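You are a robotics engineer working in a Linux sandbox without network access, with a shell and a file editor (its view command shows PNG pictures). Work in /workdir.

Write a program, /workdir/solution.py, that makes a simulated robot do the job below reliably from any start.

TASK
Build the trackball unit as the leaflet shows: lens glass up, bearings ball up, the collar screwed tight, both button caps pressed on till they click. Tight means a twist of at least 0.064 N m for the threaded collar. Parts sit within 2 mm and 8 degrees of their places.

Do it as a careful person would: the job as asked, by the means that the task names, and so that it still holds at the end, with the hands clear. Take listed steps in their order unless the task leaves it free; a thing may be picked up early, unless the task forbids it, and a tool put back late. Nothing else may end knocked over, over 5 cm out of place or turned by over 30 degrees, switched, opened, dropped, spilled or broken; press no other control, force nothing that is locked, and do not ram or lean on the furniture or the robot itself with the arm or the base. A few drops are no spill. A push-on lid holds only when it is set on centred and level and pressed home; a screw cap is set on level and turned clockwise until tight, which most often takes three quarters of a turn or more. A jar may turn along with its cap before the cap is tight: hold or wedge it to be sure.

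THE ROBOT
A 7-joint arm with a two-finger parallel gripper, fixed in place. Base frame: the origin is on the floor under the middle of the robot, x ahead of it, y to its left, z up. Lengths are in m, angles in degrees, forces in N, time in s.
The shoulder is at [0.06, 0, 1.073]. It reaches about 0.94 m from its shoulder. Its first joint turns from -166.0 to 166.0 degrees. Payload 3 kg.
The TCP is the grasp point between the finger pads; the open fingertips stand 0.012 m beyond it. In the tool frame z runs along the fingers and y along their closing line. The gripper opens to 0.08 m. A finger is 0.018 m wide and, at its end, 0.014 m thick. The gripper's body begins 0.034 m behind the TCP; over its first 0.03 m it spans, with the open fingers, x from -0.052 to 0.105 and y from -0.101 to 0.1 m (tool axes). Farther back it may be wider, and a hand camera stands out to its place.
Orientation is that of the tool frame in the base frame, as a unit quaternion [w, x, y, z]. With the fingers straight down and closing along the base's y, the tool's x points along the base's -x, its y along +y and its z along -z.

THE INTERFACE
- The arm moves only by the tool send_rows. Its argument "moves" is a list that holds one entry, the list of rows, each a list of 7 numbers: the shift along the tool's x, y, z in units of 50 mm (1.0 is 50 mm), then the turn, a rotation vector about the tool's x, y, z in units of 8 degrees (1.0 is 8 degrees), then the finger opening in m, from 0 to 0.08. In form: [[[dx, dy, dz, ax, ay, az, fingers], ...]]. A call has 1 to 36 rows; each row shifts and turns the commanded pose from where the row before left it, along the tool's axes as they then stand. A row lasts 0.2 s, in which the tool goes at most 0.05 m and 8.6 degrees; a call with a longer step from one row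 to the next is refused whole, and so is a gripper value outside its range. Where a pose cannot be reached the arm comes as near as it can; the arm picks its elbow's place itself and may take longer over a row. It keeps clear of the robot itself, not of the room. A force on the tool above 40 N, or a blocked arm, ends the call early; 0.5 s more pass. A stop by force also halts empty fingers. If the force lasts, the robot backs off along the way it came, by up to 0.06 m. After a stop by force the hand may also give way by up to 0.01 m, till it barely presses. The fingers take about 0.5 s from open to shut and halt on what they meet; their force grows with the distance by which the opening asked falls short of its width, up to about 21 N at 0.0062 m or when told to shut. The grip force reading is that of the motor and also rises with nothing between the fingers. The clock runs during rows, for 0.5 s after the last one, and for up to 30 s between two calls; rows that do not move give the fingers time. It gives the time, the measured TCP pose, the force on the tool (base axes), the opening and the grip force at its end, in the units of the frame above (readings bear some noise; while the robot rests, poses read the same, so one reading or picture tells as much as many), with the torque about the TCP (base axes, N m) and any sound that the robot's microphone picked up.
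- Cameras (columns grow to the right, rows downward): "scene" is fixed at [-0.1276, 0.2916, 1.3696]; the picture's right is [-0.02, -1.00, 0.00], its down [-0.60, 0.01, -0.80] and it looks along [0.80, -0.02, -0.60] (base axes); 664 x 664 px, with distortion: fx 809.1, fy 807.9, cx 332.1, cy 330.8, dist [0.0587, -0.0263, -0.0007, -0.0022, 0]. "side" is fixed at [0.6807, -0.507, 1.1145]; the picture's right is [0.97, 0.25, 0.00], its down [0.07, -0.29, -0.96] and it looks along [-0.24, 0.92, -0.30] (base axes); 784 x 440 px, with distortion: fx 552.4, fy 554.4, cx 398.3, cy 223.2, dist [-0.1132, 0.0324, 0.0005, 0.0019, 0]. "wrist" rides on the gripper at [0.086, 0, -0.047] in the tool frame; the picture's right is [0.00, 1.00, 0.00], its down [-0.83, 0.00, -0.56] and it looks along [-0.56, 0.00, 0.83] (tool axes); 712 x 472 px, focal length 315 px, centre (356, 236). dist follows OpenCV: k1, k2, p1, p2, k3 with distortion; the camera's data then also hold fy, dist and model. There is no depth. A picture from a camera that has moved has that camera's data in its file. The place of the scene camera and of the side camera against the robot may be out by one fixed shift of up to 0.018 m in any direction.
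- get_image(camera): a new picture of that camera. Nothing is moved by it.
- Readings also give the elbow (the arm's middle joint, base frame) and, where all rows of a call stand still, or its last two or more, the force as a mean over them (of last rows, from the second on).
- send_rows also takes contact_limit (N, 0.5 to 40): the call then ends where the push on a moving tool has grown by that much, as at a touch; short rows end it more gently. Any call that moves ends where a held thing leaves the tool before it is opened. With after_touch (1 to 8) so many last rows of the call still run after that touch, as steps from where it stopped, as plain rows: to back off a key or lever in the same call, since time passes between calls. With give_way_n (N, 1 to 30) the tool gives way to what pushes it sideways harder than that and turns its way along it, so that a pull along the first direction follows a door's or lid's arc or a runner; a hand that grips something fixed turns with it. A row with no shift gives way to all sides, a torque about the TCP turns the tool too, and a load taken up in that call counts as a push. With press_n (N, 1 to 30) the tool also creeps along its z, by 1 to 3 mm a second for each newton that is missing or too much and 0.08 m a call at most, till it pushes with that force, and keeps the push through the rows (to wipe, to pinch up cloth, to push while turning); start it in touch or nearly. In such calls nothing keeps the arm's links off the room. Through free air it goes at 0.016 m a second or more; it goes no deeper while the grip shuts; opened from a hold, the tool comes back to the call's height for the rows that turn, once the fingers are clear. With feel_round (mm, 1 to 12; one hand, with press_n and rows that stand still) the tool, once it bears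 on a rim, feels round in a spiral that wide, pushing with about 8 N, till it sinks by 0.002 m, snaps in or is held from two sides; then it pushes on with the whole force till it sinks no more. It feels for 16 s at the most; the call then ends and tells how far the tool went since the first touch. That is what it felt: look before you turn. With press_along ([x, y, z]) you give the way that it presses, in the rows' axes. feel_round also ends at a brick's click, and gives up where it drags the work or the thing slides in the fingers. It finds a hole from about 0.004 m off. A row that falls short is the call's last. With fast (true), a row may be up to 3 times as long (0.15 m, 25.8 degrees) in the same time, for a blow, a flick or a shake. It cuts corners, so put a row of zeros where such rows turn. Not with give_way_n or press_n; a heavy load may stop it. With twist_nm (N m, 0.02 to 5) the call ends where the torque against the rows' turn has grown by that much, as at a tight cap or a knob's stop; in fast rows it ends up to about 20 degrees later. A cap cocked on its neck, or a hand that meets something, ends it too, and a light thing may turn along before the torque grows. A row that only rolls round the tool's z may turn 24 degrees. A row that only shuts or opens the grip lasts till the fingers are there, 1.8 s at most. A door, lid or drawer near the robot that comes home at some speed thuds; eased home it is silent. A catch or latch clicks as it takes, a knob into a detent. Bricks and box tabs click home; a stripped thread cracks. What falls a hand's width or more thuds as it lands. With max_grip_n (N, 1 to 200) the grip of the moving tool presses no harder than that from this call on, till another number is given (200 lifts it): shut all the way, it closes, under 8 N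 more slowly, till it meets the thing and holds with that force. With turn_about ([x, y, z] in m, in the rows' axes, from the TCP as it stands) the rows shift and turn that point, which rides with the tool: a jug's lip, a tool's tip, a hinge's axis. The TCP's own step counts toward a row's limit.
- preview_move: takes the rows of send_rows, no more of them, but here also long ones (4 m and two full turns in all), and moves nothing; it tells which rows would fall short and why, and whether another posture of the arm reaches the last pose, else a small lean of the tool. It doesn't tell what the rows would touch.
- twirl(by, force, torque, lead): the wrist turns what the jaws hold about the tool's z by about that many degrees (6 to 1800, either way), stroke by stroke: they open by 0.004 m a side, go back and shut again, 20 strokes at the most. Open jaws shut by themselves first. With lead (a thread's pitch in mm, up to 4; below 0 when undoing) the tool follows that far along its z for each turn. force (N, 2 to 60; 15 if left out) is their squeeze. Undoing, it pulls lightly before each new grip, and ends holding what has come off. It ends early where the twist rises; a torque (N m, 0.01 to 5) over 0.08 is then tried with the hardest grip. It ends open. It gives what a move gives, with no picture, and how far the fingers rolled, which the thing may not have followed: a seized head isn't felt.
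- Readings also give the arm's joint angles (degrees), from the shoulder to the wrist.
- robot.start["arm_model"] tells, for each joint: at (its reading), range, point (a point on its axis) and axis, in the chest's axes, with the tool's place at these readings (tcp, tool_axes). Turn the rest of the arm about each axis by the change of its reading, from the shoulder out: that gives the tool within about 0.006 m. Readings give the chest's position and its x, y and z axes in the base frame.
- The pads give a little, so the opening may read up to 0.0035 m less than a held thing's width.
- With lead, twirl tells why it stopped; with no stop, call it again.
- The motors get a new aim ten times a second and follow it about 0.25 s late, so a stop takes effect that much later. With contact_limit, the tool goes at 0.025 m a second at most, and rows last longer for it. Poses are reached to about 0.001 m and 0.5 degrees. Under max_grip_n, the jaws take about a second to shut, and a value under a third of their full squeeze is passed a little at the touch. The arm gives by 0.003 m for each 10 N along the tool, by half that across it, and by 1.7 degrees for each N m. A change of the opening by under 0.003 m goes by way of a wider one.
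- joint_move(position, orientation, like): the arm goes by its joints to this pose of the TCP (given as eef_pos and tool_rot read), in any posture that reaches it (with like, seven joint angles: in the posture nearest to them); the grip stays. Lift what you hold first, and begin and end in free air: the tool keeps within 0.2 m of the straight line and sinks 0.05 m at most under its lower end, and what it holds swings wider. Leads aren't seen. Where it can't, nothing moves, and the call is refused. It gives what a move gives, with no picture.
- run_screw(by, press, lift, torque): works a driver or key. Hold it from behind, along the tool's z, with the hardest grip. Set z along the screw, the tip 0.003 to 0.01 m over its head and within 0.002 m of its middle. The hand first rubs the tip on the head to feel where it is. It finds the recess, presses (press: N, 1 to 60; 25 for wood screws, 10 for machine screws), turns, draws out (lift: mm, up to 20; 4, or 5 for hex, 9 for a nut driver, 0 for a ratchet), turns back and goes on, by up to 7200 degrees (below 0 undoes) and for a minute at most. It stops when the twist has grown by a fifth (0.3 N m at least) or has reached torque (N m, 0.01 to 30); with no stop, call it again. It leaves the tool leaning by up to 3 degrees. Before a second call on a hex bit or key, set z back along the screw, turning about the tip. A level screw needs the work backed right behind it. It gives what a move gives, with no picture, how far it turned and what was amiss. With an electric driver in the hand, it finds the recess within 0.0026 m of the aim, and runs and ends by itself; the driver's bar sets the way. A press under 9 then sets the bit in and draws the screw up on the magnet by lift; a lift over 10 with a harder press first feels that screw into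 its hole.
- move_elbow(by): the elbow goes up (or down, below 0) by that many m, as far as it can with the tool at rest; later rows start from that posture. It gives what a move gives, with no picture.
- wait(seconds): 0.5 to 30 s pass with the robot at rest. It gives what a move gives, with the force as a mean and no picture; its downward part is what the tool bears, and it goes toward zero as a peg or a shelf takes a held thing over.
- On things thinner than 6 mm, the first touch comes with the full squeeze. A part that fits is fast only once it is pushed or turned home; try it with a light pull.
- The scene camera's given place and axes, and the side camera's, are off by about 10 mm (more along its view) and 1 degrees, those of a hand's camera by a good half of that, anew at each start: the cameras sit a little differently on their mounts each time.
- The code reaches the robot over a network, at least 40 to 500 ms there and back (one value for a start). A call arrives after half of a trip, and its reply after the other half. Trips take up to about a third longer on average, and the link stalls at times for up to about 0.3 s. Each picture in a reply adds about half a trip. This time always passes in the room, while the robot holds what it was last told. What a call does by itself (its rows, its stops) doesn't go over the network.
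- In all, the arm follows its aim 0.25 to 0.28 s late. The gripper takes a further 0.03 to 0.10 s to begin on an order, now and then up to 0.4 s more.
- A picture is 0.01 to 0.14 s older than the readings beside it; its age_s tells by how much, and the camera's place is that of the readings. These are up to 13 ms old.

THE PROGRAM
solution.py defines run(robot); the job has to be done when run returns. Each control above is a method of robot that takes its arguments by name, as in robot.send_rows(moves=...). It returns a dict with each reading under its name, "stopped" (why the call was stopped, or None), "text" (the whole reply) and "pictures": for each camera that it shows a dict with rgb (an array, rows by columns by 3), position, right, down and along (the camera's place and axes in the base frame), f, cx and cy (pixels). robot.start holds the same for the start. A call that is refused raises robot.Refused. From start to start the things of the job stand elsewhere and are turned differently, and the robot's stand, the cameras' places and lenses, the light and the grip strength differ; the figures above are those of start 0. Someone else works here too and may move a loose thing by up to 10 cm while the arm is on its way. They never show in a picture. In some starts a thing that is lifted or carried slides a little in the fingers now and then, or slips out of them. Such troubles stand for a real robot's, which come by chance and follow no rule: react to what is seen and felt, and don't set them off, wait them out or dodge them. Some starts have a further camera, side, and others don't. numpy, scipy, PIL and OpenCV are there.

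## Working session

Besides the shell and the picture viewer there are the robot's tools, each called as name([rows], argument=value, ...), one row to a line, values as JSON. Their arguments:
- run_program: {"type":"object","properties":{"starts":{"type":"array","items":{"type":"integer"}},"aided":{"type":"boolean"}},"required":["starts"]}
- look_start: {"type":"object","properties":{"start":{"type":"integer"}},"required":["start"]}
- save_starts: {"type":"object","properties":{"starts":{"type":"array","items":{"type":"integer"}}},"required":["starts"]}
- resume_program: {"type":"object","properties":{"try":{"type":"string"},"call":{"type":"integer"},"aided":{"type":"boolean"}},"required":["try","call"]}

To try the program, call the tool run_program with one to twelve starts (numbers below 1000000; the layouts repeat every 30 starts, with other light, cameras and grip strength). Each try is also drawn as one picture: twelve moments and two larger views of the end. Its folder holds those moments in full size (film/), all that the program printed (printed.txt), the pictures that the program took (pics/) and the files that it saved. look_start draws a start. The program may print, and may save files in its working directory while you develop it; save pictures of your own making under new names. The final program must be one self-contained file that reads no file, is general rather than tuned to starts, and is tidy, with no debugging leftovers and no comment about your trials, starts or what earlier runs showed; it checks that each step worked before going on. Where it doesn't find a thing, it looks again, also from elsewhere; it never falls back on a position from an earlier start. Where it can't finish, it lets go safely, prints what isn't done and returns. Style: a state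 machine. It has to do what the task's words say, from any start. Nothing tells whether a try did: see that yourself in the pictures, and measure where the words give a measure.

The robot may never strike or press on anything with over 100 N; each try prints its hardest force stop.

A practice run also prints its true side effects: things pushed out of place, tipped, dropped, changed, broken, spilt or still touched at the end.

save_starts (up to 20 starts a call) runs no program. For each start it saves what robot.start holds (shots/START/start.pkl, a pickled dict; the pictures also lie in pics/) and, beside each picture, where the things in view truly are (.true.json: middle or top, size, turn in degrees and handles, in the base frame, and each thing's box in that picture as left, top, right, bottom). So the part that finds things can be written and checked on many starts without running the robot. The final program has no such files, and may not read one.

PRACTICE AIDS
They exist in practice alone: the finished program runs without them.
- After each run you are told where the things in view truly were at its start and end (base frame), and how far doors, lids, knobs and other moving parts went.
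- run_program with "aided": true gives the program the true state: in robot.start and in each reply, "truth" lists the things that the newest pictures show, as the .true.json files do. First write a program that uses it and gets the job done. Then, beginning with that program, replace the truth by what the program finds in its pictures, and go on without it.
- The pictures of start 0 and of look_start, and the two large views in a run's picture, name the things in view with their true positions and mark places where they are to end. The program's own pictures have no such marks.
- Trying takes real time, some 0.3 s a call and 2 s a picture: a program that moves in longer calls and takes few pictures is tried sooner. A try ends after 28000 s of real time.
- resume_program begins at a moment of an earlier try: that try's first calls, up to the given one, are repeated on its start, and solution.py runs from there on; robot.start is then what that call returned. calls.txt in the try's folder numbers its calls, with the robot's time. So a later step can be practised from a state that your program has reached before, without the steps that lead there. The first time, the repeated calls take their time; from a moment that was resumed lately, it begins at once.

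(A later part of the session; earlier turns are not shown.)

```bash
cd /workdir && cat src/70_task.py
```

```text
# ---------------------------------------------------------------- the state machine

SEATED = freedoms([(0.4, 0, 0), (0, 0.4, 0), (0, 0, 3)], 2 * np.eye(3))
NEARBY = box(np.arange(-2, 2.01, 0.1), np.arange(-1.5, 1.51, 0.1), (0,))   # in the tool's axes
PATIENCE = 16   # setbacks borne in one step
THREAD_PITCH = 1.5


def likeliest(expected, misses):
    """The place near the expected pose at which a part is likeliest to go in, given where it did not."""
    places = expected.p + NEARBY @ expected.R.T
    odds = np.exp(-(NEARBY[:, 0] / 0.8) ** 2 - (NEARBY[:, 1] / 0.55) ** 2)
    for miss in misses:
        odds *= 1 - 0.8 * np.exp(-(flat(places - miss) / 0.45) ** 2)
    return places[odds.argmax()]


def is_home(part, goal, slack=1.0):
    """Whether a measured part is at its goal; slack widens the tolerances."""
    off = part.within(goal.p, goal.R)
    errors = (flat(off.p) / 1.6, off.p[2] / 1.4, -off.p[2] / 2.5, off.tilt / 6, abs(off.yaw) / 7)
    return part.score > 0.35 and max(errors) < slack


class Builder(Hand):
    """Each state is a method that returns the next state."""

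    def __init__(self, robot):
        super().__init__(robot)
        self.heading = work_heading(robot.start["pictures"]["scene"])
        self.overview = []
        self.target = None      # the loose part that is due
        self.place = None       # the tool pose planned for putting it in
        self.last_seen = None   # where that part was last
        self.pressed = False    # whether the part that is due has been pressed on once more
        self.setbacks = 0

    @property
    def step(self):
        return STEPS[len(self.world.fitted)]

    def run(self, state):
        while state and self.setbacks <= PATIENCE:
            try:
                state = state()
            except Exception as trouble:   # a refused call or a failed computation is a setback like any other
                print(f"{state.__name__}: {trouble}")
                self.setbacks += 1
                state = self.recover
        if state:
            self.give_up()

    # -------- getting to know the table

    def find_work(self):
        """Looks about with the hand camera if the fixed one does not show the parts."""
        self.straighten()
        self.arm.rise_to(NOMINAL_TABLE + 300)
        for turn in (0, 45, -45, 90, -90):
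            if self.heading is None:
                self.arm.glide(Pose(around_robot(480, turn, 1050), turn, -6), rest=2)
                self.heading = work_heading(self.robot.get_image(camera="wrist")["pictures"]["wrist"])
        if self.heading is None:
            raise Trouble("the parts are not in sight")
        return self.survey

    def survey(self):
        """Looks over the table from all sides and enters what stands there."""
        heading, world, self.heading = self.heading, self.world, None
        poses = [*[Pose(around_robot(510, heading + turn, 1000), heading + turn, -6) for turn in (-25, 0, 25)],
                 Pose(around_robot(560, heading + 20, 910), heading + 110, 30),
                 *[Pose(around_robot(610, heading + turn, 905), heading + turn + 180, 48) for turn in (20, 0, -20)],
                 Pose(around_robot(560, heading - 20, 910), heading - 110, 30)]
        views = self.overview = []
        for pose in poses:
            self.arm.move(pose, rest=2)
            views.append(self.picture())
        self.optics.table_colour = commonest_colour(views[3:])
        leaflet = find_leaflet(views, calibrate_on_features(views, self.optics.mount), world.table)
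        if not leaflet:
            raise Trouble("the leaflet is not in sight")
        hidden = leaflet.bodies
        top = TopView(views, around_robot(680, azimuth(leaflet.p), 0), world.table + 12, hidden)
        feet = [foot.moved(turn=rot_z(half)) for foot in top.rectangles(FOOT, world.table) for half in (0, 180)]
        foot = best_fit(views, feet, hidden_by=hidden, reaches=(6, 4, 3, 2))
        tray = best_fit(views, top.rectangles(TRAY, world.table), hidden_by=hidden + foot.bodies, reaches=(6, 4, 3, 2))
        self.note("found", leaflet.score, foot.score, tray.score)
        if foot.score < 0.25:
            raise Trouble("the foot is not in sight")
        world.leaflet, world.top_view, world.foot, world.tray, self.heading = leaflet, top, foot, tray, heading
        world.update(views)
        for board in world.parts(BOARD):
            if board.bottom > world.table + BOARD_STAND - 2:
                world.stand = resting(STAND, board.p, board.bottom - STAND.height, np.eye(3))
        return self.calibrate

    def calibrate(self):
        """Measures the foot from close by, and with it the table's height and the camera's seat."""
        world = self.world
        views = self.inspect(world.foot.middle, (0, 90, 180, 270), 160)
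        foot = self.refit(views, world.foot, UPRIGHT, (8, 5, 3, 2))
        if foot.score < 0.3:
            world.foot = None
            raise Trouble("the foot is not where it was")
        world.foot = foot
        foot, *loose = calibrate_on_edges(views + self.overview, [foot, *world.loose], world.hiding)
        feet = [self.refit(views, foot.moved(turn=rot_z(half)), reaches=(2, 2)) for half in (0, 180)]
        self.note("feet", foot.score, feet[0].score, feet[1].score)
        foot = max(feet, key=lambda foot: foot.score)
        rise = foot.p[2] - world.table
        world.foot, world.table = foot, foot.p[2]
        world.loose = [new.moved(UP * (old.p[2] + rise - new.p[2])) for old, new in zip(world.loose, loose)]
        return self.place_foot

    def place_foot(self):
        """Slides the bare foot a little if the hand cannot do every step where it stands."""
        if self.world.fitted or foot_suits(self.world):
            return self.find_part
        short, long = (15, 30, 45), (60, 80)
        shifts = (plan_foot_shift(self.world, *option) for option in ((short, 9), (short, 5), (long, 9), (long, 5)))
        transfer = next(filter(None, shifts), None)
        if not transfer:
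            return self.find_part
        self.take(transfer)
        turned = self.arm.aim.turned(transfer.release.yaw - transfer.grasp.yaw, transfer.grasp.p)
        self.arm.glide(turned.shifted(transfer.release.p - transfer.grasp.p), shift=4, turn=2.5)
        self.world.foot = settled(self.let_go(), self.world.table)
        self.setbacks += 1
        return self.examine_foot

    # -------- one step of the leaflet

    def awkwardness(self, part):
        """Of like parts the nearest standing one is taken first, unless one has fallen onto the foot."""
        return flat(part.p - self.world.foot.p) + 500 * (part.tilt > 10 and not self.world.on_foot(part))

    def find_part(self):
        """Measures the part that is due from close by."""
        world, kind = self.world, self.step.kind
        if not world.parts(kind):
            return self.search
        thing = min(world.parts(kind), key=self.awkwardness)
        self.last_seen = thing.middle
        turns = (0, 90, 180) if thing.tilt > 10 else (0, 90)
        slanting = kind is LENS or thing.tilt > 10 or self.setbacks
        views = self.inspect(thing.middle, turns, 130 + 2 * kind.half.max(), pitch=0 if slanting else 20)
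        seen = [new for new in world.update(views) if new.kind is kind and flat(new.middle - thing.middle) < 25]
        self.target = seen[0] if seen else None
        self.note("target", [(new.score, new.tilt) for new in seen])
        if not seen:
            world.loose = world.without(thing).loose
            world.phantoms.append(thing)
        if not seen or self.setbacks and seen[0].score < 0.8:
            self.target = world.enter_tumbled(views, kind, instead_of=self.target) or self.target
        if self.target and (self.target.tilt <= 10 or thing.tilt > 10):
            return self.pick
        self.setbacks += 1
        return self.find_part

    def pick(self):
        """Takes the part; if it cannot go straight to its place, puts it or a part in its way on a better spot."""
        world, thing = self.world, self.target
        if thing.kind in SMALL and not self.pressed and thing.tilt < 30:
            entry = self.step.goal(world.foot, self.step.entry).p
            if flat(thing.p - entry) < 3.5 and thing.p[2] < entry[2]:
                return self.reseat
        transfer = plan_mounting(world, self.step, thing)
        if transfer:
            self.place = transfer.release
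            self.take(transfer)
            return self.insert
        beside = [part for part in world.without(thing).loose
                  if flat(part.middle - thing.middle) < thing.kind.half.max() + part.kind.half.max() + 22]
        movable = [*beside, thing] if len(world.failed_grasps) > 1 else [thing, *beside]
        transfer = next(filter(None, (plan_move(world, part) for part in movable)), None)
        if transfer:
            self.take(transfer)
            self.set_down(transfer.release)
        else:
            world.failed_grasps.clear()
            transfer = plan_drag(world, thing)
            if not transfer:
                raise Trouble(f"the {thing.kind.name} cannot be gripped where it is")
            self.drag(transfer)
        self.setbacks += 1
        return self.examine_foot if world.on_foot(transfer.thing) else self.find_part

    def insert(self):
        """Brings the held part over its place, measures both, and lowers it."""
        arm, step, world = self.arm, self.step, self.world
        hover = 38 if step.kind in CAPS else 6
        self.last_seen = step.goal(world.foot).middle
        self.travel(self.pose_for(step.goal(world.foot, step.entry + hover), self.place.yaw))
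        for _ in range(4):
            view = self.picture()
            if not self.check_load(view) or abs(self.upright_pitch) > 14:
                raise Trouble(f"the {step.kind.name} is askew in the fingers")
            guide = self.refit([view], world.mounted[1] if step.kind in (*SMALL, BALL) else world.foot, SLIGHTLY)
            if guide.score < 0.3:
                raise Trouble("the foot is not where it was")
            goal = step.goal(replace(guide, p=np.array([*guide.p[:2], world.table])), step.entry)
            if self.press_on(goal) if step.kind in CAPS else self.peck(goal):
                return self.tighten if step.kind is COLLAR else self.release
            arm.rise_to(arm.p[2] + self.sunk_by() + hover)
        raise Trouble(f"the {step.kind.name} does not go in")

    def sunk_by(self):
        """How far the held part is below the height at which it meets its guide."""
        return self.world.table + self.step.entry - self.held.p[2]

    def peck(self, goal):
        """Dips the held part lightly at its place, again and again, until it goes in; returns whether it did."""
        arm, misses = self.arm, []
        for _ in range(6):
            entry = self.pose_for(goal, self.place.yaw)
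            arm.settle(replace(entry, p=likeliest(entry, misses) + 0.3 * UP), within=0.5)
            went_in = self.ease_down()
            self.note("peck", went_in, (arm.p - entry.p) @ entry.R, arm.force @ entry.R)
            if went_in:
                return True
            if goal.kind in SMALL:
                # The picture gave the part's line of sight; the touch tells where on that line it is.
                sight = self.load.p - CAMERA_PLACE
                self.load = self.load.moved(-min(self.sunk_by(), self.sunk_by() / 2) * sight / sight[2])
            misses.append(arm.p)
            arm.glide(arm.aim.at_height(arm.p[2] + max(self.sunk_by(), 0) + 3))
        return False

    def ease_down(self):
        """Lowers the held part in steps too short to push it hard; returns whether it got in."""
        arm, kind, depth = self.arm, self.step.kind, self.step.entry - self.step.release
        while self.sunk_by() < min(depth - 0.5, 5):
            self.note("   down", self.sunk_by(), arm.force @ arm.axes)
            delicate = kind is BALL or kind in SMALL and self.sunk_by() < 2   # a push would tip a bearing
            if arm.force[2] > (LIGHT_TOUCH if delicate else 4):
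                return self.sunk_by() > (2.3 if kind in SMALL else depth - 1.5)
            stride = 1.3 if kind in (*SMALL, BALL) else 1.7
            arm.glide(arm.aim.shifted(-UP * min(stride, depth - self.sunk_by() + 0.3 * (kind is not BALL))), rest=3)
        if depth > 5:
            arm.lower(arm.p[2] + self.sunk_by() - depth - (kind is not BOARD), limit=4)
        return self.sunk_by() > depth - (2.6 if kind is COLLAR else 1.5)

    def press_on(self, goal):
        """Sets the held cap on its switch and presses; returns whether it went onto the switch."""
        arm, entry = self.arm, self.pose_for(goal, self.place.yaw)
        arm.clicked = self.pressed = False
        arm.settle(entry.shifted(UP), within=0.35)
        arm.lower(entry.p[2] - self.step.entry + self.step.home - 1, limit=4)
        self.note("lowered", self.sunk_by(), (arm.p - entry.p) @ entry.R)
        if not arm.clicked:
            arm.press(15, **({} if self.sunk_by() > 3.5 else {"feel_round": 3}))
        self.note("press", arm.clicked, self.sunk_by(), (arm.p - entry.p) @ entry.R, arm.force @ entry.R, np.array(arm.reply["wrist_torque"]) @ entry.R, arm.aim.pitch)
        return arm.clicked or self.sunk_by() > 3.5

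    def press_home(self):
        """Presses with shut fingers on the cap that sits on its switch but has not clicked."""
        arm, cap = self.arm, self.step.goal(self.world.foot)
        self.travel(pinch(cap.p, cap.top + 12, self.place.yaw))
        arm.grip(0, 20)
        arm.lower(arm.p[2] - 14, limit=4)
        arm.press(20)
        self.note("pressed", arm.clicked, arm.p[2] - 12 - cap.top, arm.force)
        arm.rise_to(cap.top + 40)
        arm.grip(60)
        self.pressed = True
        return self.examine_foot

    def tighten(self):
        """Screws the collar down stroke by stroke."""
        arm, world = self.arm, self.world
        highest, lowest = (world.foot.at(UP * (z + 35)) for z in (self.step.release, self.step.home))
        yaws = azimuth(lowest) + np.arange(-100, 195, 6.0)
        others = replace(world, foot=None, fitted=[])
        spans = ndimage.label([others.clearance(Pose(lowest, yaw), 64) > 5 for yaw in yaws])[0]
        if not spans.any():
            raise Trouble("there is no room to turn the collar")
        end, start = yaws[spans == np.bincount(spans)[1:].argmax() + 1][[0, -1]]
        if not self.load:
            self.travel(Pose(highest, start), 64)
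        self.load = None
        for turned in np.arange(0, 1900, max(start - end, 60)):
            # The pads follow the collar down, clear of the edge of its knurl, on which they would catch.
            grasp = Pose(highest, start).at_height(max(highest[2] - THREAD_PITCH * turned / 360, lowest[2]))
            arm.grip(64)
            arm.roll(arm.aim.yaw - start, pace=22)
            arm.settle(grasp, within=0.5)
            arm.grip(0, SQUEEZE[COLLAR])
            self.note("grip", arm.p[2] - world.table)
            stopped = arm.roll(start - end, pace=12, press_n=3, twist_nm=0.07)
            self.note("stroke", start - end, arm.aim.yaw - end, arm.p[2] - grasp.p[2], arm.width, stopped)
            if stopped and self.twists_tight(arm.aim.yaw - end):
                self.load = self.step.goal(world.foot).within(arm.p, arm.axes)
                return self.release
        raise Trouble("the collar does not get tight")

    def twists_tight(self, room):
        """Turns on in small steps, as far as there is room; returns whether the collar got tight.

        The hand bears down meanwhile, so that the foot does not turn along.
        """
        twists = [0.0]
        while twists[-1] < 0.2 and sum(twists[-2:]) < 2 * 0.15 and len(twists) < min(room, 45) / 1.2:
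            self.arm.send([[0, 0, 0, 0, 0, 1.2 / 8, 0]], press_n=6)
            twists.append(self.arm.twist)
        self.arm.aim_here()
        self.note("twists", twists)
        return twists[-1] >= 0.2 or sum(twists[-2:]) >= 2 * 0.15 or len(twists) > 20 and np.mean(twists[-10:]) > 0.095

    def measure(self, views, step):
        """A step's part as the pictures show it at, or a little over, its place."""
        guesses = [step.goal(self.world.foot, step.home + high) for high in (0, 2.5, 5.5, 9)]
        if step.kind in SMALL:
            guesses = [replace(guess, sunk=guess.top - (1.5 if step.kind is LENS else 7)) for guess in guesses]
        seen = max((self.refit(views, guess, SEATED, (4, 3, 2, 2)) for guess in guesses), key=lambda part: part.score)
        if step.kind in (BOARD, *SMALL) and not any(top_shows(view, seen) for view in views):
            seen.score = 0.0   # it is upside down, or the outline is that of its empty hole
        self.note("seen", seen.within(guesses[0].p, guesses[0].R).p, seen.tilt, wrap(seen.yaw - guesses[0].yaw), seen.score)
        return replace(seen, sunk=-np.inf)

    def release(self):
        """Lets the part go and looks whether it sits in its place."""
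        arm, world, step = self.arm, self.world, self.step
        if step.kind in SMALL:
            arm.ease_off()
        self.let_go()
        view = self.picture()
        turns = (0, -7, -15, -25) if step.kind is COLLAR else (0,)
        foot = best_fit([view], [world.foot.moved(turn=rot_z(turn)) for turn in turns], ways=SLIGHTLY,
                        hidden_by=world.hiding(view, world.foot) + step.goal(world.foot).bodies)
        self.note("foot", foot.p - world.foot.p, wrap(foot.yaw - world.foot.yaw), foot.score)
        if foot.score > 0.4:
            world.foot = foot
        if is_home(self.measure([view], step), step.goal(world.foot)) and (arm.clicked or step.kind not in CAPS):
            return self.next_step
        self.setbacks += 1
        return self.examine_foot

    def next_step(self):
        self.world.fitted.append(self.step.goal(Thing(FOOT, np.zeros(3))))
        self.world.failed_grasps.clear()
        self.world.phantoms.clear()
        self.setbacks, self.arm.clicked, self.pressed = 0, False, False
        return self.find_part if len(self.world.fitted) < len(STEPS) else self.finish

    def finish(self):
        with suppress(Trouble, self.robot.Refused):
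            self.arm.rise_to(self.world.table + 160)
        print("The trackball unit is built.")

    # -------- when something has gone wrong

    def recover(self):
        """Frees the hand, then sees how things stand."""
        arm = self.arm
        arm.aim_here()
        if self.load and self.load.kind is not FOOT:
            arm.grip(0)
            if self.holding:
                return self.put_aside
            self.last_seen = np.array([*arm.p[:2], self.world.table + 10])
        self.load = None
        arm.grip(arm.opening or arm.width + 8)
        return self.examine_foot if self.world.foot and self.heading is not None else self.find_work

    def put_aside(self):
        """Sets the held part down on a free spot."""
        arm, world = self.arm, self.world
        pitch = np.clip(self.upright_pitch if -47 < self.upright_pitch < 70 else arm.aim.pitch, *PITCH_RANGES[0])
        for spot, turn in itertools.product(world.free_spots(arm.p)[:60:6], (0, 45, -45, 90, -90)):
            pose = Pose(np.zeros(3), azimuth(spot) + turn, pitch)
            part = self.load.carried(pose.p, pose.R)
            pose = pose.shifted([*(spot - part.middle)[:2], spot[2] - min(part.bottom, (FINGER @ pose.R[2]).min())])
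            if world.clearance(pose.shifted(UP), arm.width + 10) > 3:
                self.set_down(pose)
                return self.examine_foot
        raise Trouble("there is no free spot")

    def examine_foot(self):
        """Measures the foot anew, and looks whether the part that is due is on it."""
        world, step = self.world, self.step
        views = self.inspect(world.foot.middle, (0, 90, 180), 170, pitch=0)
        foot = self.refit(views, world.foot, reaches=(8, 5, 3, 2))
        if foot.score < 0.55:
            nudges = box((-7, 0, 7), (-7, 0, 7), (-8, 0, 8))
            feet = [self.refit(views, world.foot.moved([x, y, 0], rot_z(turn)), reaches=(8, 6, 4, 2))
                    for x, y, turn in nudges]
            foot = max(feet, key=lambda foot: foot.score)
        self.note("foot", foot.p - world.foot.p, wrap(foot.yaw - world.foot.yaw), foot.score)
        if foot.score < 0.42:
            world.foot = None
            raise Trouble("the foot is not where it was")
        world.foot = foot
        world.update(views)
        part = self.measure(views, step) if world.missing(step.kind) else None
        if not part or part.score < 0.45:
            if part and not world.enter_tumbled(views, step.kind):
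                return self.search
            return self.place_foot if self.last_part_stays(views) else self.examine_foot
        if step.kind is COLLAR:
            return self.tighten
        if step.kind not in CAPS:
            if is_home(part, step.goal(foot)):
                return self.next_step
        elif is_home(part, step.goal(foot), slack=2.5):
            if self.arm.clicked:
                return self.next_step
            if not self.pressed:
                return self.press_home
        self.target = part
        world.loose.append(part)
        return self.pick

    def reseat(self):
        """Rights a lens or a bearing that sits cocked in its hole; a pull on it would lift the carrier."""
        arm, step, part, foot = self.arm, self.step, self.target, self.world.foot
        self.pressed = True
        place = max(mount_poses(self.world.without(part), step), key=lambda entry: entry[0])[1]
        grasp = place.shifted((part.at(UP * 8.5) - step.goal(foot).p) * [1, 1, 0])
        self.take(Transfer(part, grasp, width_across(part, grasp.yaw) + 7, place))
        arm.glide(self.pose_for(step.goal(foot, self.held.p[2] - foot.p[2]), grasp.yaw), shift=0.7, turn=2, rest=2)
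        self.ease_down()
        return self.release

    def last_part_stays(self, views):
        """Whether the part fitted last is still there; if it has been knocked or lifted off, it is due again."""
        world = self.world
        if not world.fitted or any(map(world.on_foot, world.loose)):
            return True
        last = STEPS[len(world.fitted) - 1]
        if last.kind in (COLLAR, *CAPS) or self.measure(views, last).score > 0.25:
            return True
        world.fitted.pop()
        self.last_seen = None
        return False

    def search(self):
        """Looks for the part that is due: where it was last, closely on the dark foot, then all over the table."""
        world, kind = self.world, self.step.kind
        centre = world.foot.p if self.last_seen is None else self.last_seen
        spots = [around_robot(radius, self.heading + turn, world.table)
                 for turn in (0, 22, -22, 44, -44) for radius in (480, 640, 800)]
        spots = sorted(filter(world.top_view.on_table, spots), key=lambda spot: flat(spot - centre))
        wings = [world.foot.at(0.8 * at + UP * PLATE_TOP) for at in SWITCHES if kind in SMALL]
        looks = [(centre, (0, 120), 260), *[(wing, (0, 90, 180), 140, 0) for wing in wings],
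                 *[(spot, (0, 120), 260) for spot in spots]]
        for look in looks:
            views = self.inspect(*look)
            world.update(views)
            if not world.missing(kind) or world.enter_tumbled(views, kind):
                break
        if not world.parts(kind):
            self.setbacks += PATIENCE // 3
            raise Trouble(f"the {kind.name} is not to be found")
        return self.examine_foot

    def give_up(self):
        """Puts down what the hand holds, lifts it clear, and tells what is not done."""
        with suppress(Trouble, self.robot.Refused):
            if self.holding and self.load.kind is not FOOT:
                self.arm.aim_here()
                self.put_aside()
        with suppress(Trouble, self.robot.Refused):
            self.arm.aim_here()
            self.arm.grip(self.arm.width + 8)
            self.arm.rise_to(self.world.table + 160)
        print("Not fitted:", ", ".join(step.kind.name for step in STEPS[len(self.world.fitted):]))


def run(robot):
    builder = Builder(robot)
    builder.run(builder.find_work)
```

```bash
cd /workdir && cat src/dev_tail.py mk.py tmp/x_board.py; ls runs | tail -15
```

```text
# ======== development only
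import pickle, time, io, base64, traceback, os
KINDS = {k.name: k for k in (FOOT, TRAY, STAND, LEAFLET, *PARTS)}
class _P(pickle.Pickler):
    def persistent_id(self, o): return o.name if isinstance(o, Kind) else None
    def reducer_override(self, o):
        if isinstance(o, type) and o.__name__ in ('Thing','World','Pose','Transfer','Optics','TopView'): return (str, (o.__name__,))
        if type(o).__name__ in ('Thing','World','Pose','Transfer','Optics','TopView'): return (dict, (dict(_cls=type(o).__name__, **o.__dict__),))
        return NotImplemented
class _U(pickle.Unpickler):
    def persistent_load(self, n): return KINDS[n]
def _rebuild(o, memo):
    if isinstance(o, dict):
        if id(o) in memo: return memo[id(o)]
        d = {k: _rebuild(v, memo) for k, v in o.items() if k != '_cls'}
        if '_cls' in o:
            x = object.__new__(globals()[o['_cls']]); x.__dict__.update({'failed_grasps': [], 'phantoms': [], **d} if o['_cls'] == 'World' else d); memo[id(o)] = x; return x
        return d
    if isinstance(o, (list, tuple)): return type(o)(_rebuild(v, memo) for v in o)
    return o
def _dumps(o):
    f = io.BytesIO(); _P(f).dump(o); return f.getvalue()
def _loads(b): return _rebuild(_U(io.BytesIO(b)).load(), {})
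def _fmt(w):
    if isinstance(w, (float, np.floating)): return f'{w:.2f}'
    if isinstance(w, np.ndarray): return str(w.round(2).tolist())
    return str(w)
class _Spy:
    def __init__(s, robot): s.r = robot; s.n = CALL0; s.start = robot.start; s.Refused = robot.Refused; s.pics = []; s.truth = {}; s.b = None; s.step = -1; s.rng = np.random.default_rng(int(robot.start['pictures']['scene']['rgb'].sum()) if not RESUME else 1); s.drops = set(s.rng.choice(10, FAULTS, replace=False, p=np.array(WEIGHTS) / sum(WEIGHTS)).tolist()); s.f = open('dev.log', 'w'); s.c = open('calls.log', 'w')
    def __getattr__(s, name):
        def call(**k):
            b = s.b; step = len(b.world.fitted) if hasattr(b, 'world') else 0; drop = False
            if step != s.step: s.step = step; s.since = s.n
            if FAULTS and s.n - s.since > 420: raise KeyboardInterrupt
            if name == 'send_rows' and b.tag.startswith('insert') and b.load and step in s.drops and len(k['moves'][0]) > 6:
                s.drops.remove(step); rows = k['moves'][0]; drop = True
                i = len(rows) - 1 if s.rng.random() < 0.3 else int(s.rng.integers(4, len(rows)))
                rows = rows[:i] + [r[:6] + [min(b.arm.width + 9, 80) / 1000] for r in rows[i:i + 2]]; k = dict(k, moves=[rows])
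            d = getattr(s.r, name)(**k); s.n += 1
            if drop: d['stopped'] = f'DROP at row {i}'
            if name == 'get_image':
                b = s.b; pic = dict(d['pictures'][k['camera']]); rgb = pic.pop('rgb')
                s.pics.append(dict(call=s.n, tag=b.tag, pic=pic, png=cv2.imencode('.webp', rgb[:, :, ::-1], [cv2.IMWRITE_WEBP_QUALITY, 101])[1].tobytes(), opening=b.arm.width, reply={a: b.arm.reply[a] for a in ('eef_pos','tool_rot','grip_width')}, truth=d.get('truth'), mount=b.optics.mount.copy(), table_colour=b.optics.table_colour, known=_dumps((replace(b.world, top_view=None), b.load))))
            else:
                ex = [l for l in d['text'].split('\n') if not l.split(':')[0] in ('time_s','eef_pos','tool_rot','wrist_force','wrist_torque','grip_width','finger_force','joint angles','elbow','chest position','chest axes',"joints allow a turn about the tool's z of")]
                print(s.n, s.b.tag, len(k.get('moves', [[]])[0]), {a: v for a, v in k.items() if a not in ('moves', 'max_grip_n')}, d['time_s'], (np.array(d['eef_pos'])*1000).round(1).tolist(), d['wrist_force'], d['wrist_torque'], d['grip_width'], d['finger_force'], 'j', [round(d['joint angles'][j]) for j in (2, 4, 5)], ex, file=s.c, flush=True)
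            if d.get('truth'): s.last = d['truth']
            return d
        return call
def run(robot):
    spy = _Spy(robot); t0 = time.time(); c0 = time.process_time()
    b = object.__new__(Builder); spy.b = b; b.tag = ''
    def note(*w): print(spy.n, b.tag, *map(_fmt, w), file=spy.f, flush=True)
    if RESUME:
        b.robot = spy; b.arm = Arm(spy); st = _loads(base64.b64decode(RESUME)); b.arm.__dict__.update(st.pop('_arm')); first = st.pop('_state'); b.__dict__.update(st); b.overview = []
    else:
        b.__init__(spy); first = 'find_work'
    b.note = note; snaps = {}
    def wrap_state(name):
        f = getattr(b, name)
        def g():
            k = len(b.world.fitted); b.tag = f'{name}:{STEPS[k].kind.name if k < len(STEPS) else "end"}{k}'
            st = {a: v for a, v in b.__dict__.items() if a not in ('robot', 'arm', 'overview') and not callable(v)}
            st['world'] = replace(b.world, top_view=None); st['_arm'] = {a: v for a, v in b.arm.__dict__.items() if a not in ('robot', 'reply')}; st['_state'] = name
            snaps[spy.n] = _dumps(st); note(f'>> t={b.arm.reply["time_s"]} real={time.time()-t0:.0f} cpu={time.process_time()-c0:.0f}')
            try: return f()
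            except Trouble as e: note('TROUBLE', e); raise
            except Exception as e: note('TROUBLE CRASH', traceback.format_exc()[-900:]); raise
        g.__name__ = name; setattr(b, name, g)
    for name in STATES: wrap_state(name)
    def spy_on(name):
        f = getattr(b, name)
        def g(*a, **k):
            old = b.load; r = f(*a, **k)
            if name == 'refit': note(' refit', r.kind.name, 'd', r.p - a[1].p, wrap(r.yaw - a[1].yaw), 's', r.score)
            elif b.load: note(' ' + name, b.load.p, b.load.R[:2, 2] * 57.3, b.load.yaw, 's', b.load.score, 'w', b.arm.width)
            return r
        setattr(b, name, g)
    for name in ('refit', 'take', 'check_load'): spy_on(name)
    try: b.run(getattr(b, first))
    except BaseException: print(traceback.format_exc()[-1500:])
    note('END', f'real={time.time()-t0:.0f}')
    pickle.dump(dict(pics=spy.pics, snaps=snaps, top=_dumps(b.world.top_view)), open('log.pkl', 'wb'))
"""mk.py [final | RUN CALL]: assembles solution.py"""
import os,glob,sys,re,pickle,base64
src='\n'.join(open(f).read().rstrip('\n')+'\n\n' for f in sorted(glob.glob('/workdir/src/[0-9]*.py'))).rstrip('\n')+'\n'
if sys.argv[1:]==['final']: src=re.sub(r'(?m)^ *self\.note\(.*\n','',src)
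else:
    body=src[src.index('class Builder'):]
    states=sorted(set(re.findall(r'self\.(\w+)(?![\w(.\[])',body)+['find_work','give_up'])&set(re.findall(r'    def (\w+)\(self\):',body))-{'step','sunk_by','straighten'})
    tail=open('/workdir/src/dev_tail.py').read(); res='None'; c0=0
    if sys.argv[1:]:
        ns={}; exec(src+'\nCALL0=0\n'+tail,ns)
        L=pickle.load(open(glob.glob(f'/workdir/runs/{sys.argv[1]}*/log.pkl')[0],'rb')); c0=int(sys.argv[2])
        st=ns['_loads'](L['snaps'][c0]); st['world'].top_view=ns['_loads'](L['top'])
        if sys.argv[3:]: st['_state']=sys.argv[3]
        tv=st['world'].top_view
        if tv is not None:
            tv.__dict__={k:v.astype('float32') for k,v in tv.__dict__.items() if k in ('points','level','red','blue')}
        pickle.dump(ns['_dumps'](st),open('/workdir/tmp/resume.pkl','wb'))
        import zlib
        res=f"base64.b64encode(__import__('zlib').decompress(base64.b64decode({base64.b64encode(zlib.compress(ns['_dumps'](st)))!r})))"
    src+=tail+f'FAULTS={os.environ.get("FAULTS",0)}\nWEIGHTS={os.environ.get("WEIGHTS",[1,1,1,.5,.5,.5,1.3,1.3,1,1])}\nSTATES={states!r}\nCALL0={c0}\nRESUME={res}\n'
if os.environ.get('EXP'): src+=open(os.environ['EXP']).read()
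open('/workdir/solution.py','w').write(src); compile(src,'solution.py','exec'); print(len(src))

_next = Builder.next_step
def next_step(self):
    _next(self); return self.finish
Builder.next_step = next_step
056_start1010
057_start1010
058_start1010
059_start1010
060_start1010
061_start180
061_start181
061_start182
061_start183
061_start184
061_start185
061_start186
061_start187
061_start188
061_start189
```

```bash
cd /workdir && FAULTS=1 WEIGHTS='[1,0,0,0,0,0,0,0,0,0]' EXP=tmp/x_board.py python3 mk.py
```

```text
116617
```

run_program(starts=[189,182,188,180])

```text
start 189: the program ran to its end; ended at 239 s after 92 calls; force stops 0; side effects: none; picture: runs/062_start189/film.png
truly, at the start (base frame, m): weighted foot middle [0.641, 0.048, 0.757], turned 146.0 degrees; blue sensor board middle [0.768, 0.27, 0.755], turned -70.0 degrees; bearing carrier middle [0.614, 0.181, 0.747], turned -77.0 degrees; lens barrel middle [0.587, 0.25, 0.747], turned -11.0 degrees; ball bearing unit middle [0.719, 0.359, 0.748], turned -150.0 degrees; ball bearing unit middle [0.65, -0.086, 0.748], turned 13.0 degrees; ball bearing unit middle [0.664, -0.042, 0.748], turned 114.0 degrees; red ball middle [0.633, 0.312, 0.757], turned -91.0 degrees; threaded collar middle [0.726, -0.147, 0.766], turned -11.0 degrees; button cap middle [0.792, -0.252, 0.746], turned 14.0 degrees; button cap middle [0.794, 0.055, 0.746], turned 174.0 degrees
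truly, at the end (base frame, m): weighted foot middle [0.641, 0.048, 0.757], turned 146.0 degrees; blue sensor board middle [0.64, 0.048, 0.766], turned 146.0 degrees; bearing carrier middle [0.614, 0.181, 0.747], turned -77.0 degrees; lens barrel middle [0.587, 0.25, 0.747], turned -11.0 degrees; ball bearing unit middle [0.719, 0.359, 0.748], turned -150.0 degrees; ball bearing unit middle [0.65, -0.086, 0.748], turned 13.0 degrees; ball bearing unit middle [0.664, -0.042, 0.748], turned 114.0 degrees; red ball middle [0.633, 0.312, 0.757], turned -91.0 degrees; threaded collar middle [0.726, -0.147, 0.766], turned -11.0 degrees; button cap middle [0.792, -0.252, 0.746], turned 14.0 degrees; button cap middle [0.794, 0.055, 0.746], turned 174.0 degrees; small parts tray middle [0.74, 0.23, 0.746], turned -90.0 degrees; leaflet middle [0.957, 0.026, 0.873], turned -91.0 degrees
insert: DROP at row 14
The trackball unit is built.

start 182: the program ran to its end; ended at 435 s after 151 calls; force stops 0; side effects: none; picture: runs/062_start182/film.png
truly, at the start (base frame, m): weighted foot middle [0.482, 0.445, 0.757], turned -70.0 degrees; blue sensor board middle [0.321, 0.699, 0.755], turned -23.0 degrees; bearing carrier middle [0.664, 0.422, 0.747], turned -20.0 degrees; lens barrel middle [0.357, 0.429, 0.747], turned 179.0 degrees; ball bearing unit middle [0.423, 0.714, 0.748], turned 59.0 degrees; ball bearing unit middle [0.536, 0.518, 0.748], turned -9.0 degrees; ball bearing unit middle [0.402, 0.338, 0.748], turned 32.0 degrees; red ball middle [0.585, 0.501, 0.757], turned -177.0 degrees; threaded collar middle [0.286, 0.508, 0.766], turned -147.0 degrees; button cap middle [0.659, 0.28, 0.746], turned 49.0 degrees; button cap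 middle [0.528, 0.574, 0.746], turned -68.0 degrees
truly, at the end (base frame, m): weighted foot middle [0.482, 0.445, 0.757], turned -70.0 degrees; blue sensor board middle [0.482, 0.445, 0.766], turned -71.0 degrees; bearing carrier middle [0.664, 0.422, 0.747], turned -20.0 degrees; lens barrel middle [0.357, 0.429, 0.747], turned 179.0 degrees; ball bearing unit middle [0.423, 0.714, 0.748], turned 59.0 degrees; ball bearing unit middle [0.536, 0.518, 0.748], turned -9.0 degrees; ball bearing unit middle [0.402, 0.338, 0.748], turned 32.0 degrees; red ball middle [0.585, 0.501, 0.757], turned -177.0 degrees; threaded collar middle [0.286, 0.508, 0.766], turned -147.0 degrees; button cap middle [0.659, 0.28, 0.746], turned 49.0 degrees; button cap middle [0.528, 0.574, 0.746], turned -68.0 degrees; leaflet middle [0.639, 0.681, 0.873], turned -45.0 degrees; small parts tray middle [0.332, 0.651, 0.746], turned -43.0 degrees
insert: DROP at row 9
pick: the board is not where it was
insert: stopped in row 10: the held thing left the tool; the commanded pose is now the measured one
The trackball unit is built.

start 188: the program ran to its end; ended at 201 s after 89 calls; force stops 0; side effects: none; picture: runs/062_start188/film.png
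truly, at the start (base frame, m): weighted foot middle [0.603, 0.522, 0.757], turned 172.0 degrees; blue sensor board middle [0.365, 0.654, 0.755], turned -23.0 degrees; bearing carrier middle [0.726, 0.157, 0.747], turned -177.0 degrees; lens barrel middle [0.434, 0.784, 0.747], turned 3.0 degrees; ball bearing unit middle [0.541, 0.447, 0.748], turned 32.0 degrees; ball bearing unit middle [0.666, 0.445, 0.748], turned 63.0 degrees; ball bearing unit middle [0.47, 0.513, 0.748], turned -66.0 degrees; red ball middle [0.31, 0.768, 0.757], turned 52.0 degrees; threaded collar middle [0.464, 0.425, 0.766], turned -34.0 degrees; button cap middle [0.653, 0.307, 0.746], turned 26.0 degrees; button cap middle [0.718, 0.285, 0.746], turned -16.0 degrees
truly, at the end (base frame, m): weighted foot middle [0.592, 0.512, 0.757], turned 172.0 degrees; blue sensor board middle [0.592, 0.512, 0.766], turned 171.0 degrees; bearing carrier middle [0.726, 0.157, 0.747], turned -177.0 degrees; lens barrel middle [0.434, 0.784, 0.747], turned 3.0 degrees; ball bearing unit middle [0.541, 0.447, 0.748], turned 32.0 degrees; ball bearing unit middle [0.666, 0.445, 0.748], turned 63.0 degrees; ball bearing unit middle [0.47, 0.513, 0.748], turned -66.0 degrees; red ball middle [0.31, 0.768, 0.757], turned 52.0 degrees; threaded collar middle [0.464, 0.425, 0.766], turned -34.0 degrees; button cap middle [0.653, 0.307, 0.746], turned 26.0 degrees; button cap middle [0.718, 0.285, 0.746], turned -16.0 degrees; leaflet middle [0.71, 0.681, 0.873], turned -45.0 degrees; small parts tray middle [0.376, 0.606, 0.746], turned -43.0 degrees
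insert: DROP at row 16
The trackball unit is built.

start 180: the program ran to its end; ended at 313 s after 107 calls; force stops 0; side effects: none; picture: runs/062_start180/film.png
truly, at the start (base frame, m): weighted foot middle [0.545, 0.311, 0.757], turned -52.0 degrees; blue sensor board middle [0.435, 0.516, 0.755], turned -22.0 degrees; bearing carrier middle [0.651, 0.224, 0.747], turned 173.0 degrees; lens barrel middle [0.408, 0.433, 0.751], turned 70.0 degrees; ball bearing unit middle [0.397, 0.292, 0.748], turned -163.0 degrees; ball bearing unit middle [0.549, 0.204, 0.748], turned 12.0 degrees; ball bearing unit middle [0.42, 0.27, 0.748], turned 105.0 degrees; red ball middle [0.364, 0.368, 0.757], turned 116.0 degrees; threaded collar middle [0.718, 0.269, 0.766], turned 57.0 degrees; button cap middle [0.759, 0.098, 0.746], turned -60.0 degrees; button cap middle [0.641, 0.374, 0.746], turned 42.0 degrees
truly, at the end (base frame, m): weighted foot middle [0.545, 0.311, 0.757], turned -52.0 degrees; blue sensor board middle [0.545, 0.311, 0.766], turned -52.0 degrees; bearing carrier middle [0.651, 0.224, 0.747], turned 173.0 degrees; lens barrel middle [0.408, 0.433, 0.751], turned 70.0 degrees; ball bearing unit middle [0.397, 0.292, 0.748], turned -163.0 degrees; ball bearing unit middle [0.549, 0.204, 0.748], turned 12.0 degrees; ball bearing unit middle [0.42, 0.27, 0.748], turned 105.0 degrees; red ball middle [0.364, 0.368, 0.757], turned 116.0 degrees; threaded collar middle [0.718, 0.269, 0.766], turned 57.0 degrees; button cap middle [0.759, 0.098, 0.746], turned -60.0 degrees; button cap middle [0.641, 0.374, 0.746], turned 42.0 degrees; small parts tray middle [0.446, 0.468, 0.746], turned -42.0 degrees; leaflet middle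 [0.734, 0.487, 0.873], turned -50.0 degrees
insert: DROP at row 19
The trackball unit is built.
```

```bash
cd /workdir && grep -n '>>\|TROUBLE' runs/061_start189/dev.log | head -30; echo; grep -n '>>\|TROUBLE' runs/061_start182/dev.log | head -30; echo; grep '>>\|TROUBLE' runs/062_start182/dev.log
```

```text
1:0 find_work:board0 >> t=0.0 real=0 cpu=0
2:1 survey:board0 >> t=1.3 real=1 cpu=0
4:17 calibrate:board0 >> t=32.2 real=119 cpu=26
9:25 place_foot:board0 >> t=73.4 real=141 cpu=30
10:25 find_part:board0 >> t=73.4 real=141 cpu=30
12:30 pick:board0 >> t=91.8 real=159 cpu=33
15:37 insert:board0 >> t=111.1 real=170 cpu=34
16:38 insert:board0 TROUBLE DROP at row 14
17:38 recover:board0 >> t=115.1 real=173 cpu=34
18:40 examine_foot:board0 >> t=120.2 real=175 cpu=34
21:46 place_foot:board0 >> t=137.3 real=199 cpu=39
22:46 find_part:board0 >> t=137.3 real=199 cpu=39
24:50 pick:board0 >> t=149.8 real=252 cpu=50
25:50 pick:board0 TROUBLE the board cannot be gripped where it is
26:50 recover:board0 >> t=149.8 real=266 cpu=53
27:51 examine_foot:board0 >> t=164.7 real=269 cpu=53
30:57 place_foot:board0 >> t=177.5 real=290 cpu=58
31:57 find_part:board0 >> t=177.5 real=290 cpu=58
33:64 pick:board0 >> t=206.7 real=312 cpu=61
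34:64 pick:board0 TROUBLE the board cannot be gripped where it is
35:64 recover:board0 >> t=206.7 real=320 cpu=64
36:65 examine_foot:board0 >> t=213.9 real=321 cpu=64
39:71 place_foot:board0 >> t=226.7 real=335 cpu=68
40:71 find_part:board0 >> t=226.7 real=335 cpu=68
42:75 pick:board0 >> t=238.2 real=345 cpu=71
43:75 pick:board0 TROUBLE the board cannot be gripped where it is
44:75 recover:board0 >> t=238.2 real=348 cpu=74
45:76 examine_foot:board0 >> t=244.6 real=350 cpu=74
48:82 place_foot:board0 >> t=259.6 real=365 cpu=78
49:82 find_part:board0 >> t=259.6 real=366 cpu=78

1:0 find_work:board0 >> t=0.0 real=0 cpu=0
2:1 survey:board0 >> t=2.5 real=1 cpu=0
4:17 calibrate:board0 >> t=35.3 real=65 cpu=23
9:25 place_foot:board0 >> t=75.0 real=113 cpu=29
10:25 find_part:board0 >> t=75.0 real=114 cpu=29
12:30 pick:board0 >> t=95.0 real=131 cpu=31
15:37 insert:board0 >> t=110.6 real=142 cpu=32
16:38 insert:board0 TROUBLE DROP at row 9
17:38 recover:board0 >> t=113.6 real=145 cpu=32
18:40 examine_foot:board0 >> t=117.7 real=148 cpu=32
26:46 search:board0 >> t=131.0 real=208 cpu=47
27:54 examine_foot:board0 >> t=174.7 real=231 cpu=51
30:60 place_foot:board0 >> t=191.2 real=255 cpu=55
31:60 find_part:board0 >> t=191.2 real=255 cpu=55
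33:66 find_part:board0 >> t=213.3 real=310 cpu=66
35:76 pick:board0 >> t=259.9 real=339 cpu=70
38:87 pick:board0 TROUBLE the board has left the fingers
39:87 recover:board0 >> t=294.8 real=362 cpu=71
40:89 examine_foot:board0 >> t=298.1 real=363 cpu=71
48:97 search:board0 >> t=321.5 real=381 cpu=75
49:162 search:board0 TROUBLE the board is not to be found
50:162 recover:board0 >> t=546.2 real=507 cpu=101
51:163 examine_foot:board0 >> t=548.1 real=507 cpu=101
59:169 search:board0 >> t=562.4 real=518 cpu=105
60:235 search:board0 TROUBLE the board is not to be found
61:235 recover:board0 >> t=785.9 real=625 cpu=130
62:236 examine_foot:board0 >> t=788.3 real=625 cpu=130
70:244 search:board0 >> t=813.2 real=639 cpu=134
71:299 search:board0 TROUBLE the board is not to be found
72:299 give_up:board0 >> t=983.0 real=720 cpu=158

0 find_work:board0 >> t=0.0 real=0 cpu=0
1 survey:board0 >> t=2.5 real=1 cpu=0
17 calibrate:board0 >> t=34.5 real=42 cpu=15
25 place_foot:board0 >> t=65.9 real=57 cpu=18
25 find_part:board0 >> t=65.9 real=57 cpu=18
30 pick:board0 >> t=83.7 real=65 cpu=20
37 insert:board0 >> t=99.1 real=71 cpu=20
38 insert:board0 TROUBLE DROP at row 9
38 recover:board0 >> t=102.2 real=72 cpu=20
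40 examine_foot:board0 >> t=106.5 real=74 cpu=20
46 search:board0 >> t=119.4 real=85 cpu=23
54 examine_foot:board0 >> t=151.1 real=100 cpu=25
60 place_foot:board0 >> t=166.2 real=108 cpu=27
60 find_part:board0 >> t=166.2 real=108 cpu=28
66 pick:board0 >> t=186.4 real=122 cpu=33
72 pick:board0 TROUBLE the board is not where it was
72 recover:board0 >> t=208.9 real=129 cpu=34
73 examine_foot:board0 >> t=210.5 real=130 cpu=34
81 place_foot:board0 >> t=233.6 real=142 cpu=38
81 find_part:board0 >> t=233.6 real=142 cpu=38
89 pick:board0 >> t=269.0 real=159 cpu=44
96 insert:board0 >> t=287.2 real=165 cpu=44
97 insert:board0 TROUBLE stopped in row 10: the held thing left the tool; the commanded pose is now the measured one
97 recover:board0 >> t=289.8 real=166 cpu=44
99 examine_foot:board0 >> t=292.0 real=167 cpu=44
105 search:board0 >> t=305.0 real=175 cpu=47
113 examine_foot:board0 >> t=337.1 real=188 cpu=50
119 place_foot:board0 >> t=352.7 real=197 cpu=53
119 find_part:board0 >> t=352.7 real=197 cpu=53
129 pick:board0 >> t=392.7 real=213 cpu=56
138 insert:board0 >> t=411.3 real=220 cpu=57
147 release:board0 >> t=427.9 real=230 cpu=57
150 next_step:board0 >> t=430.8 real=232 cpu=58
150 finish:carrier1 >> t=430.8 real=232 cpu=58
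```

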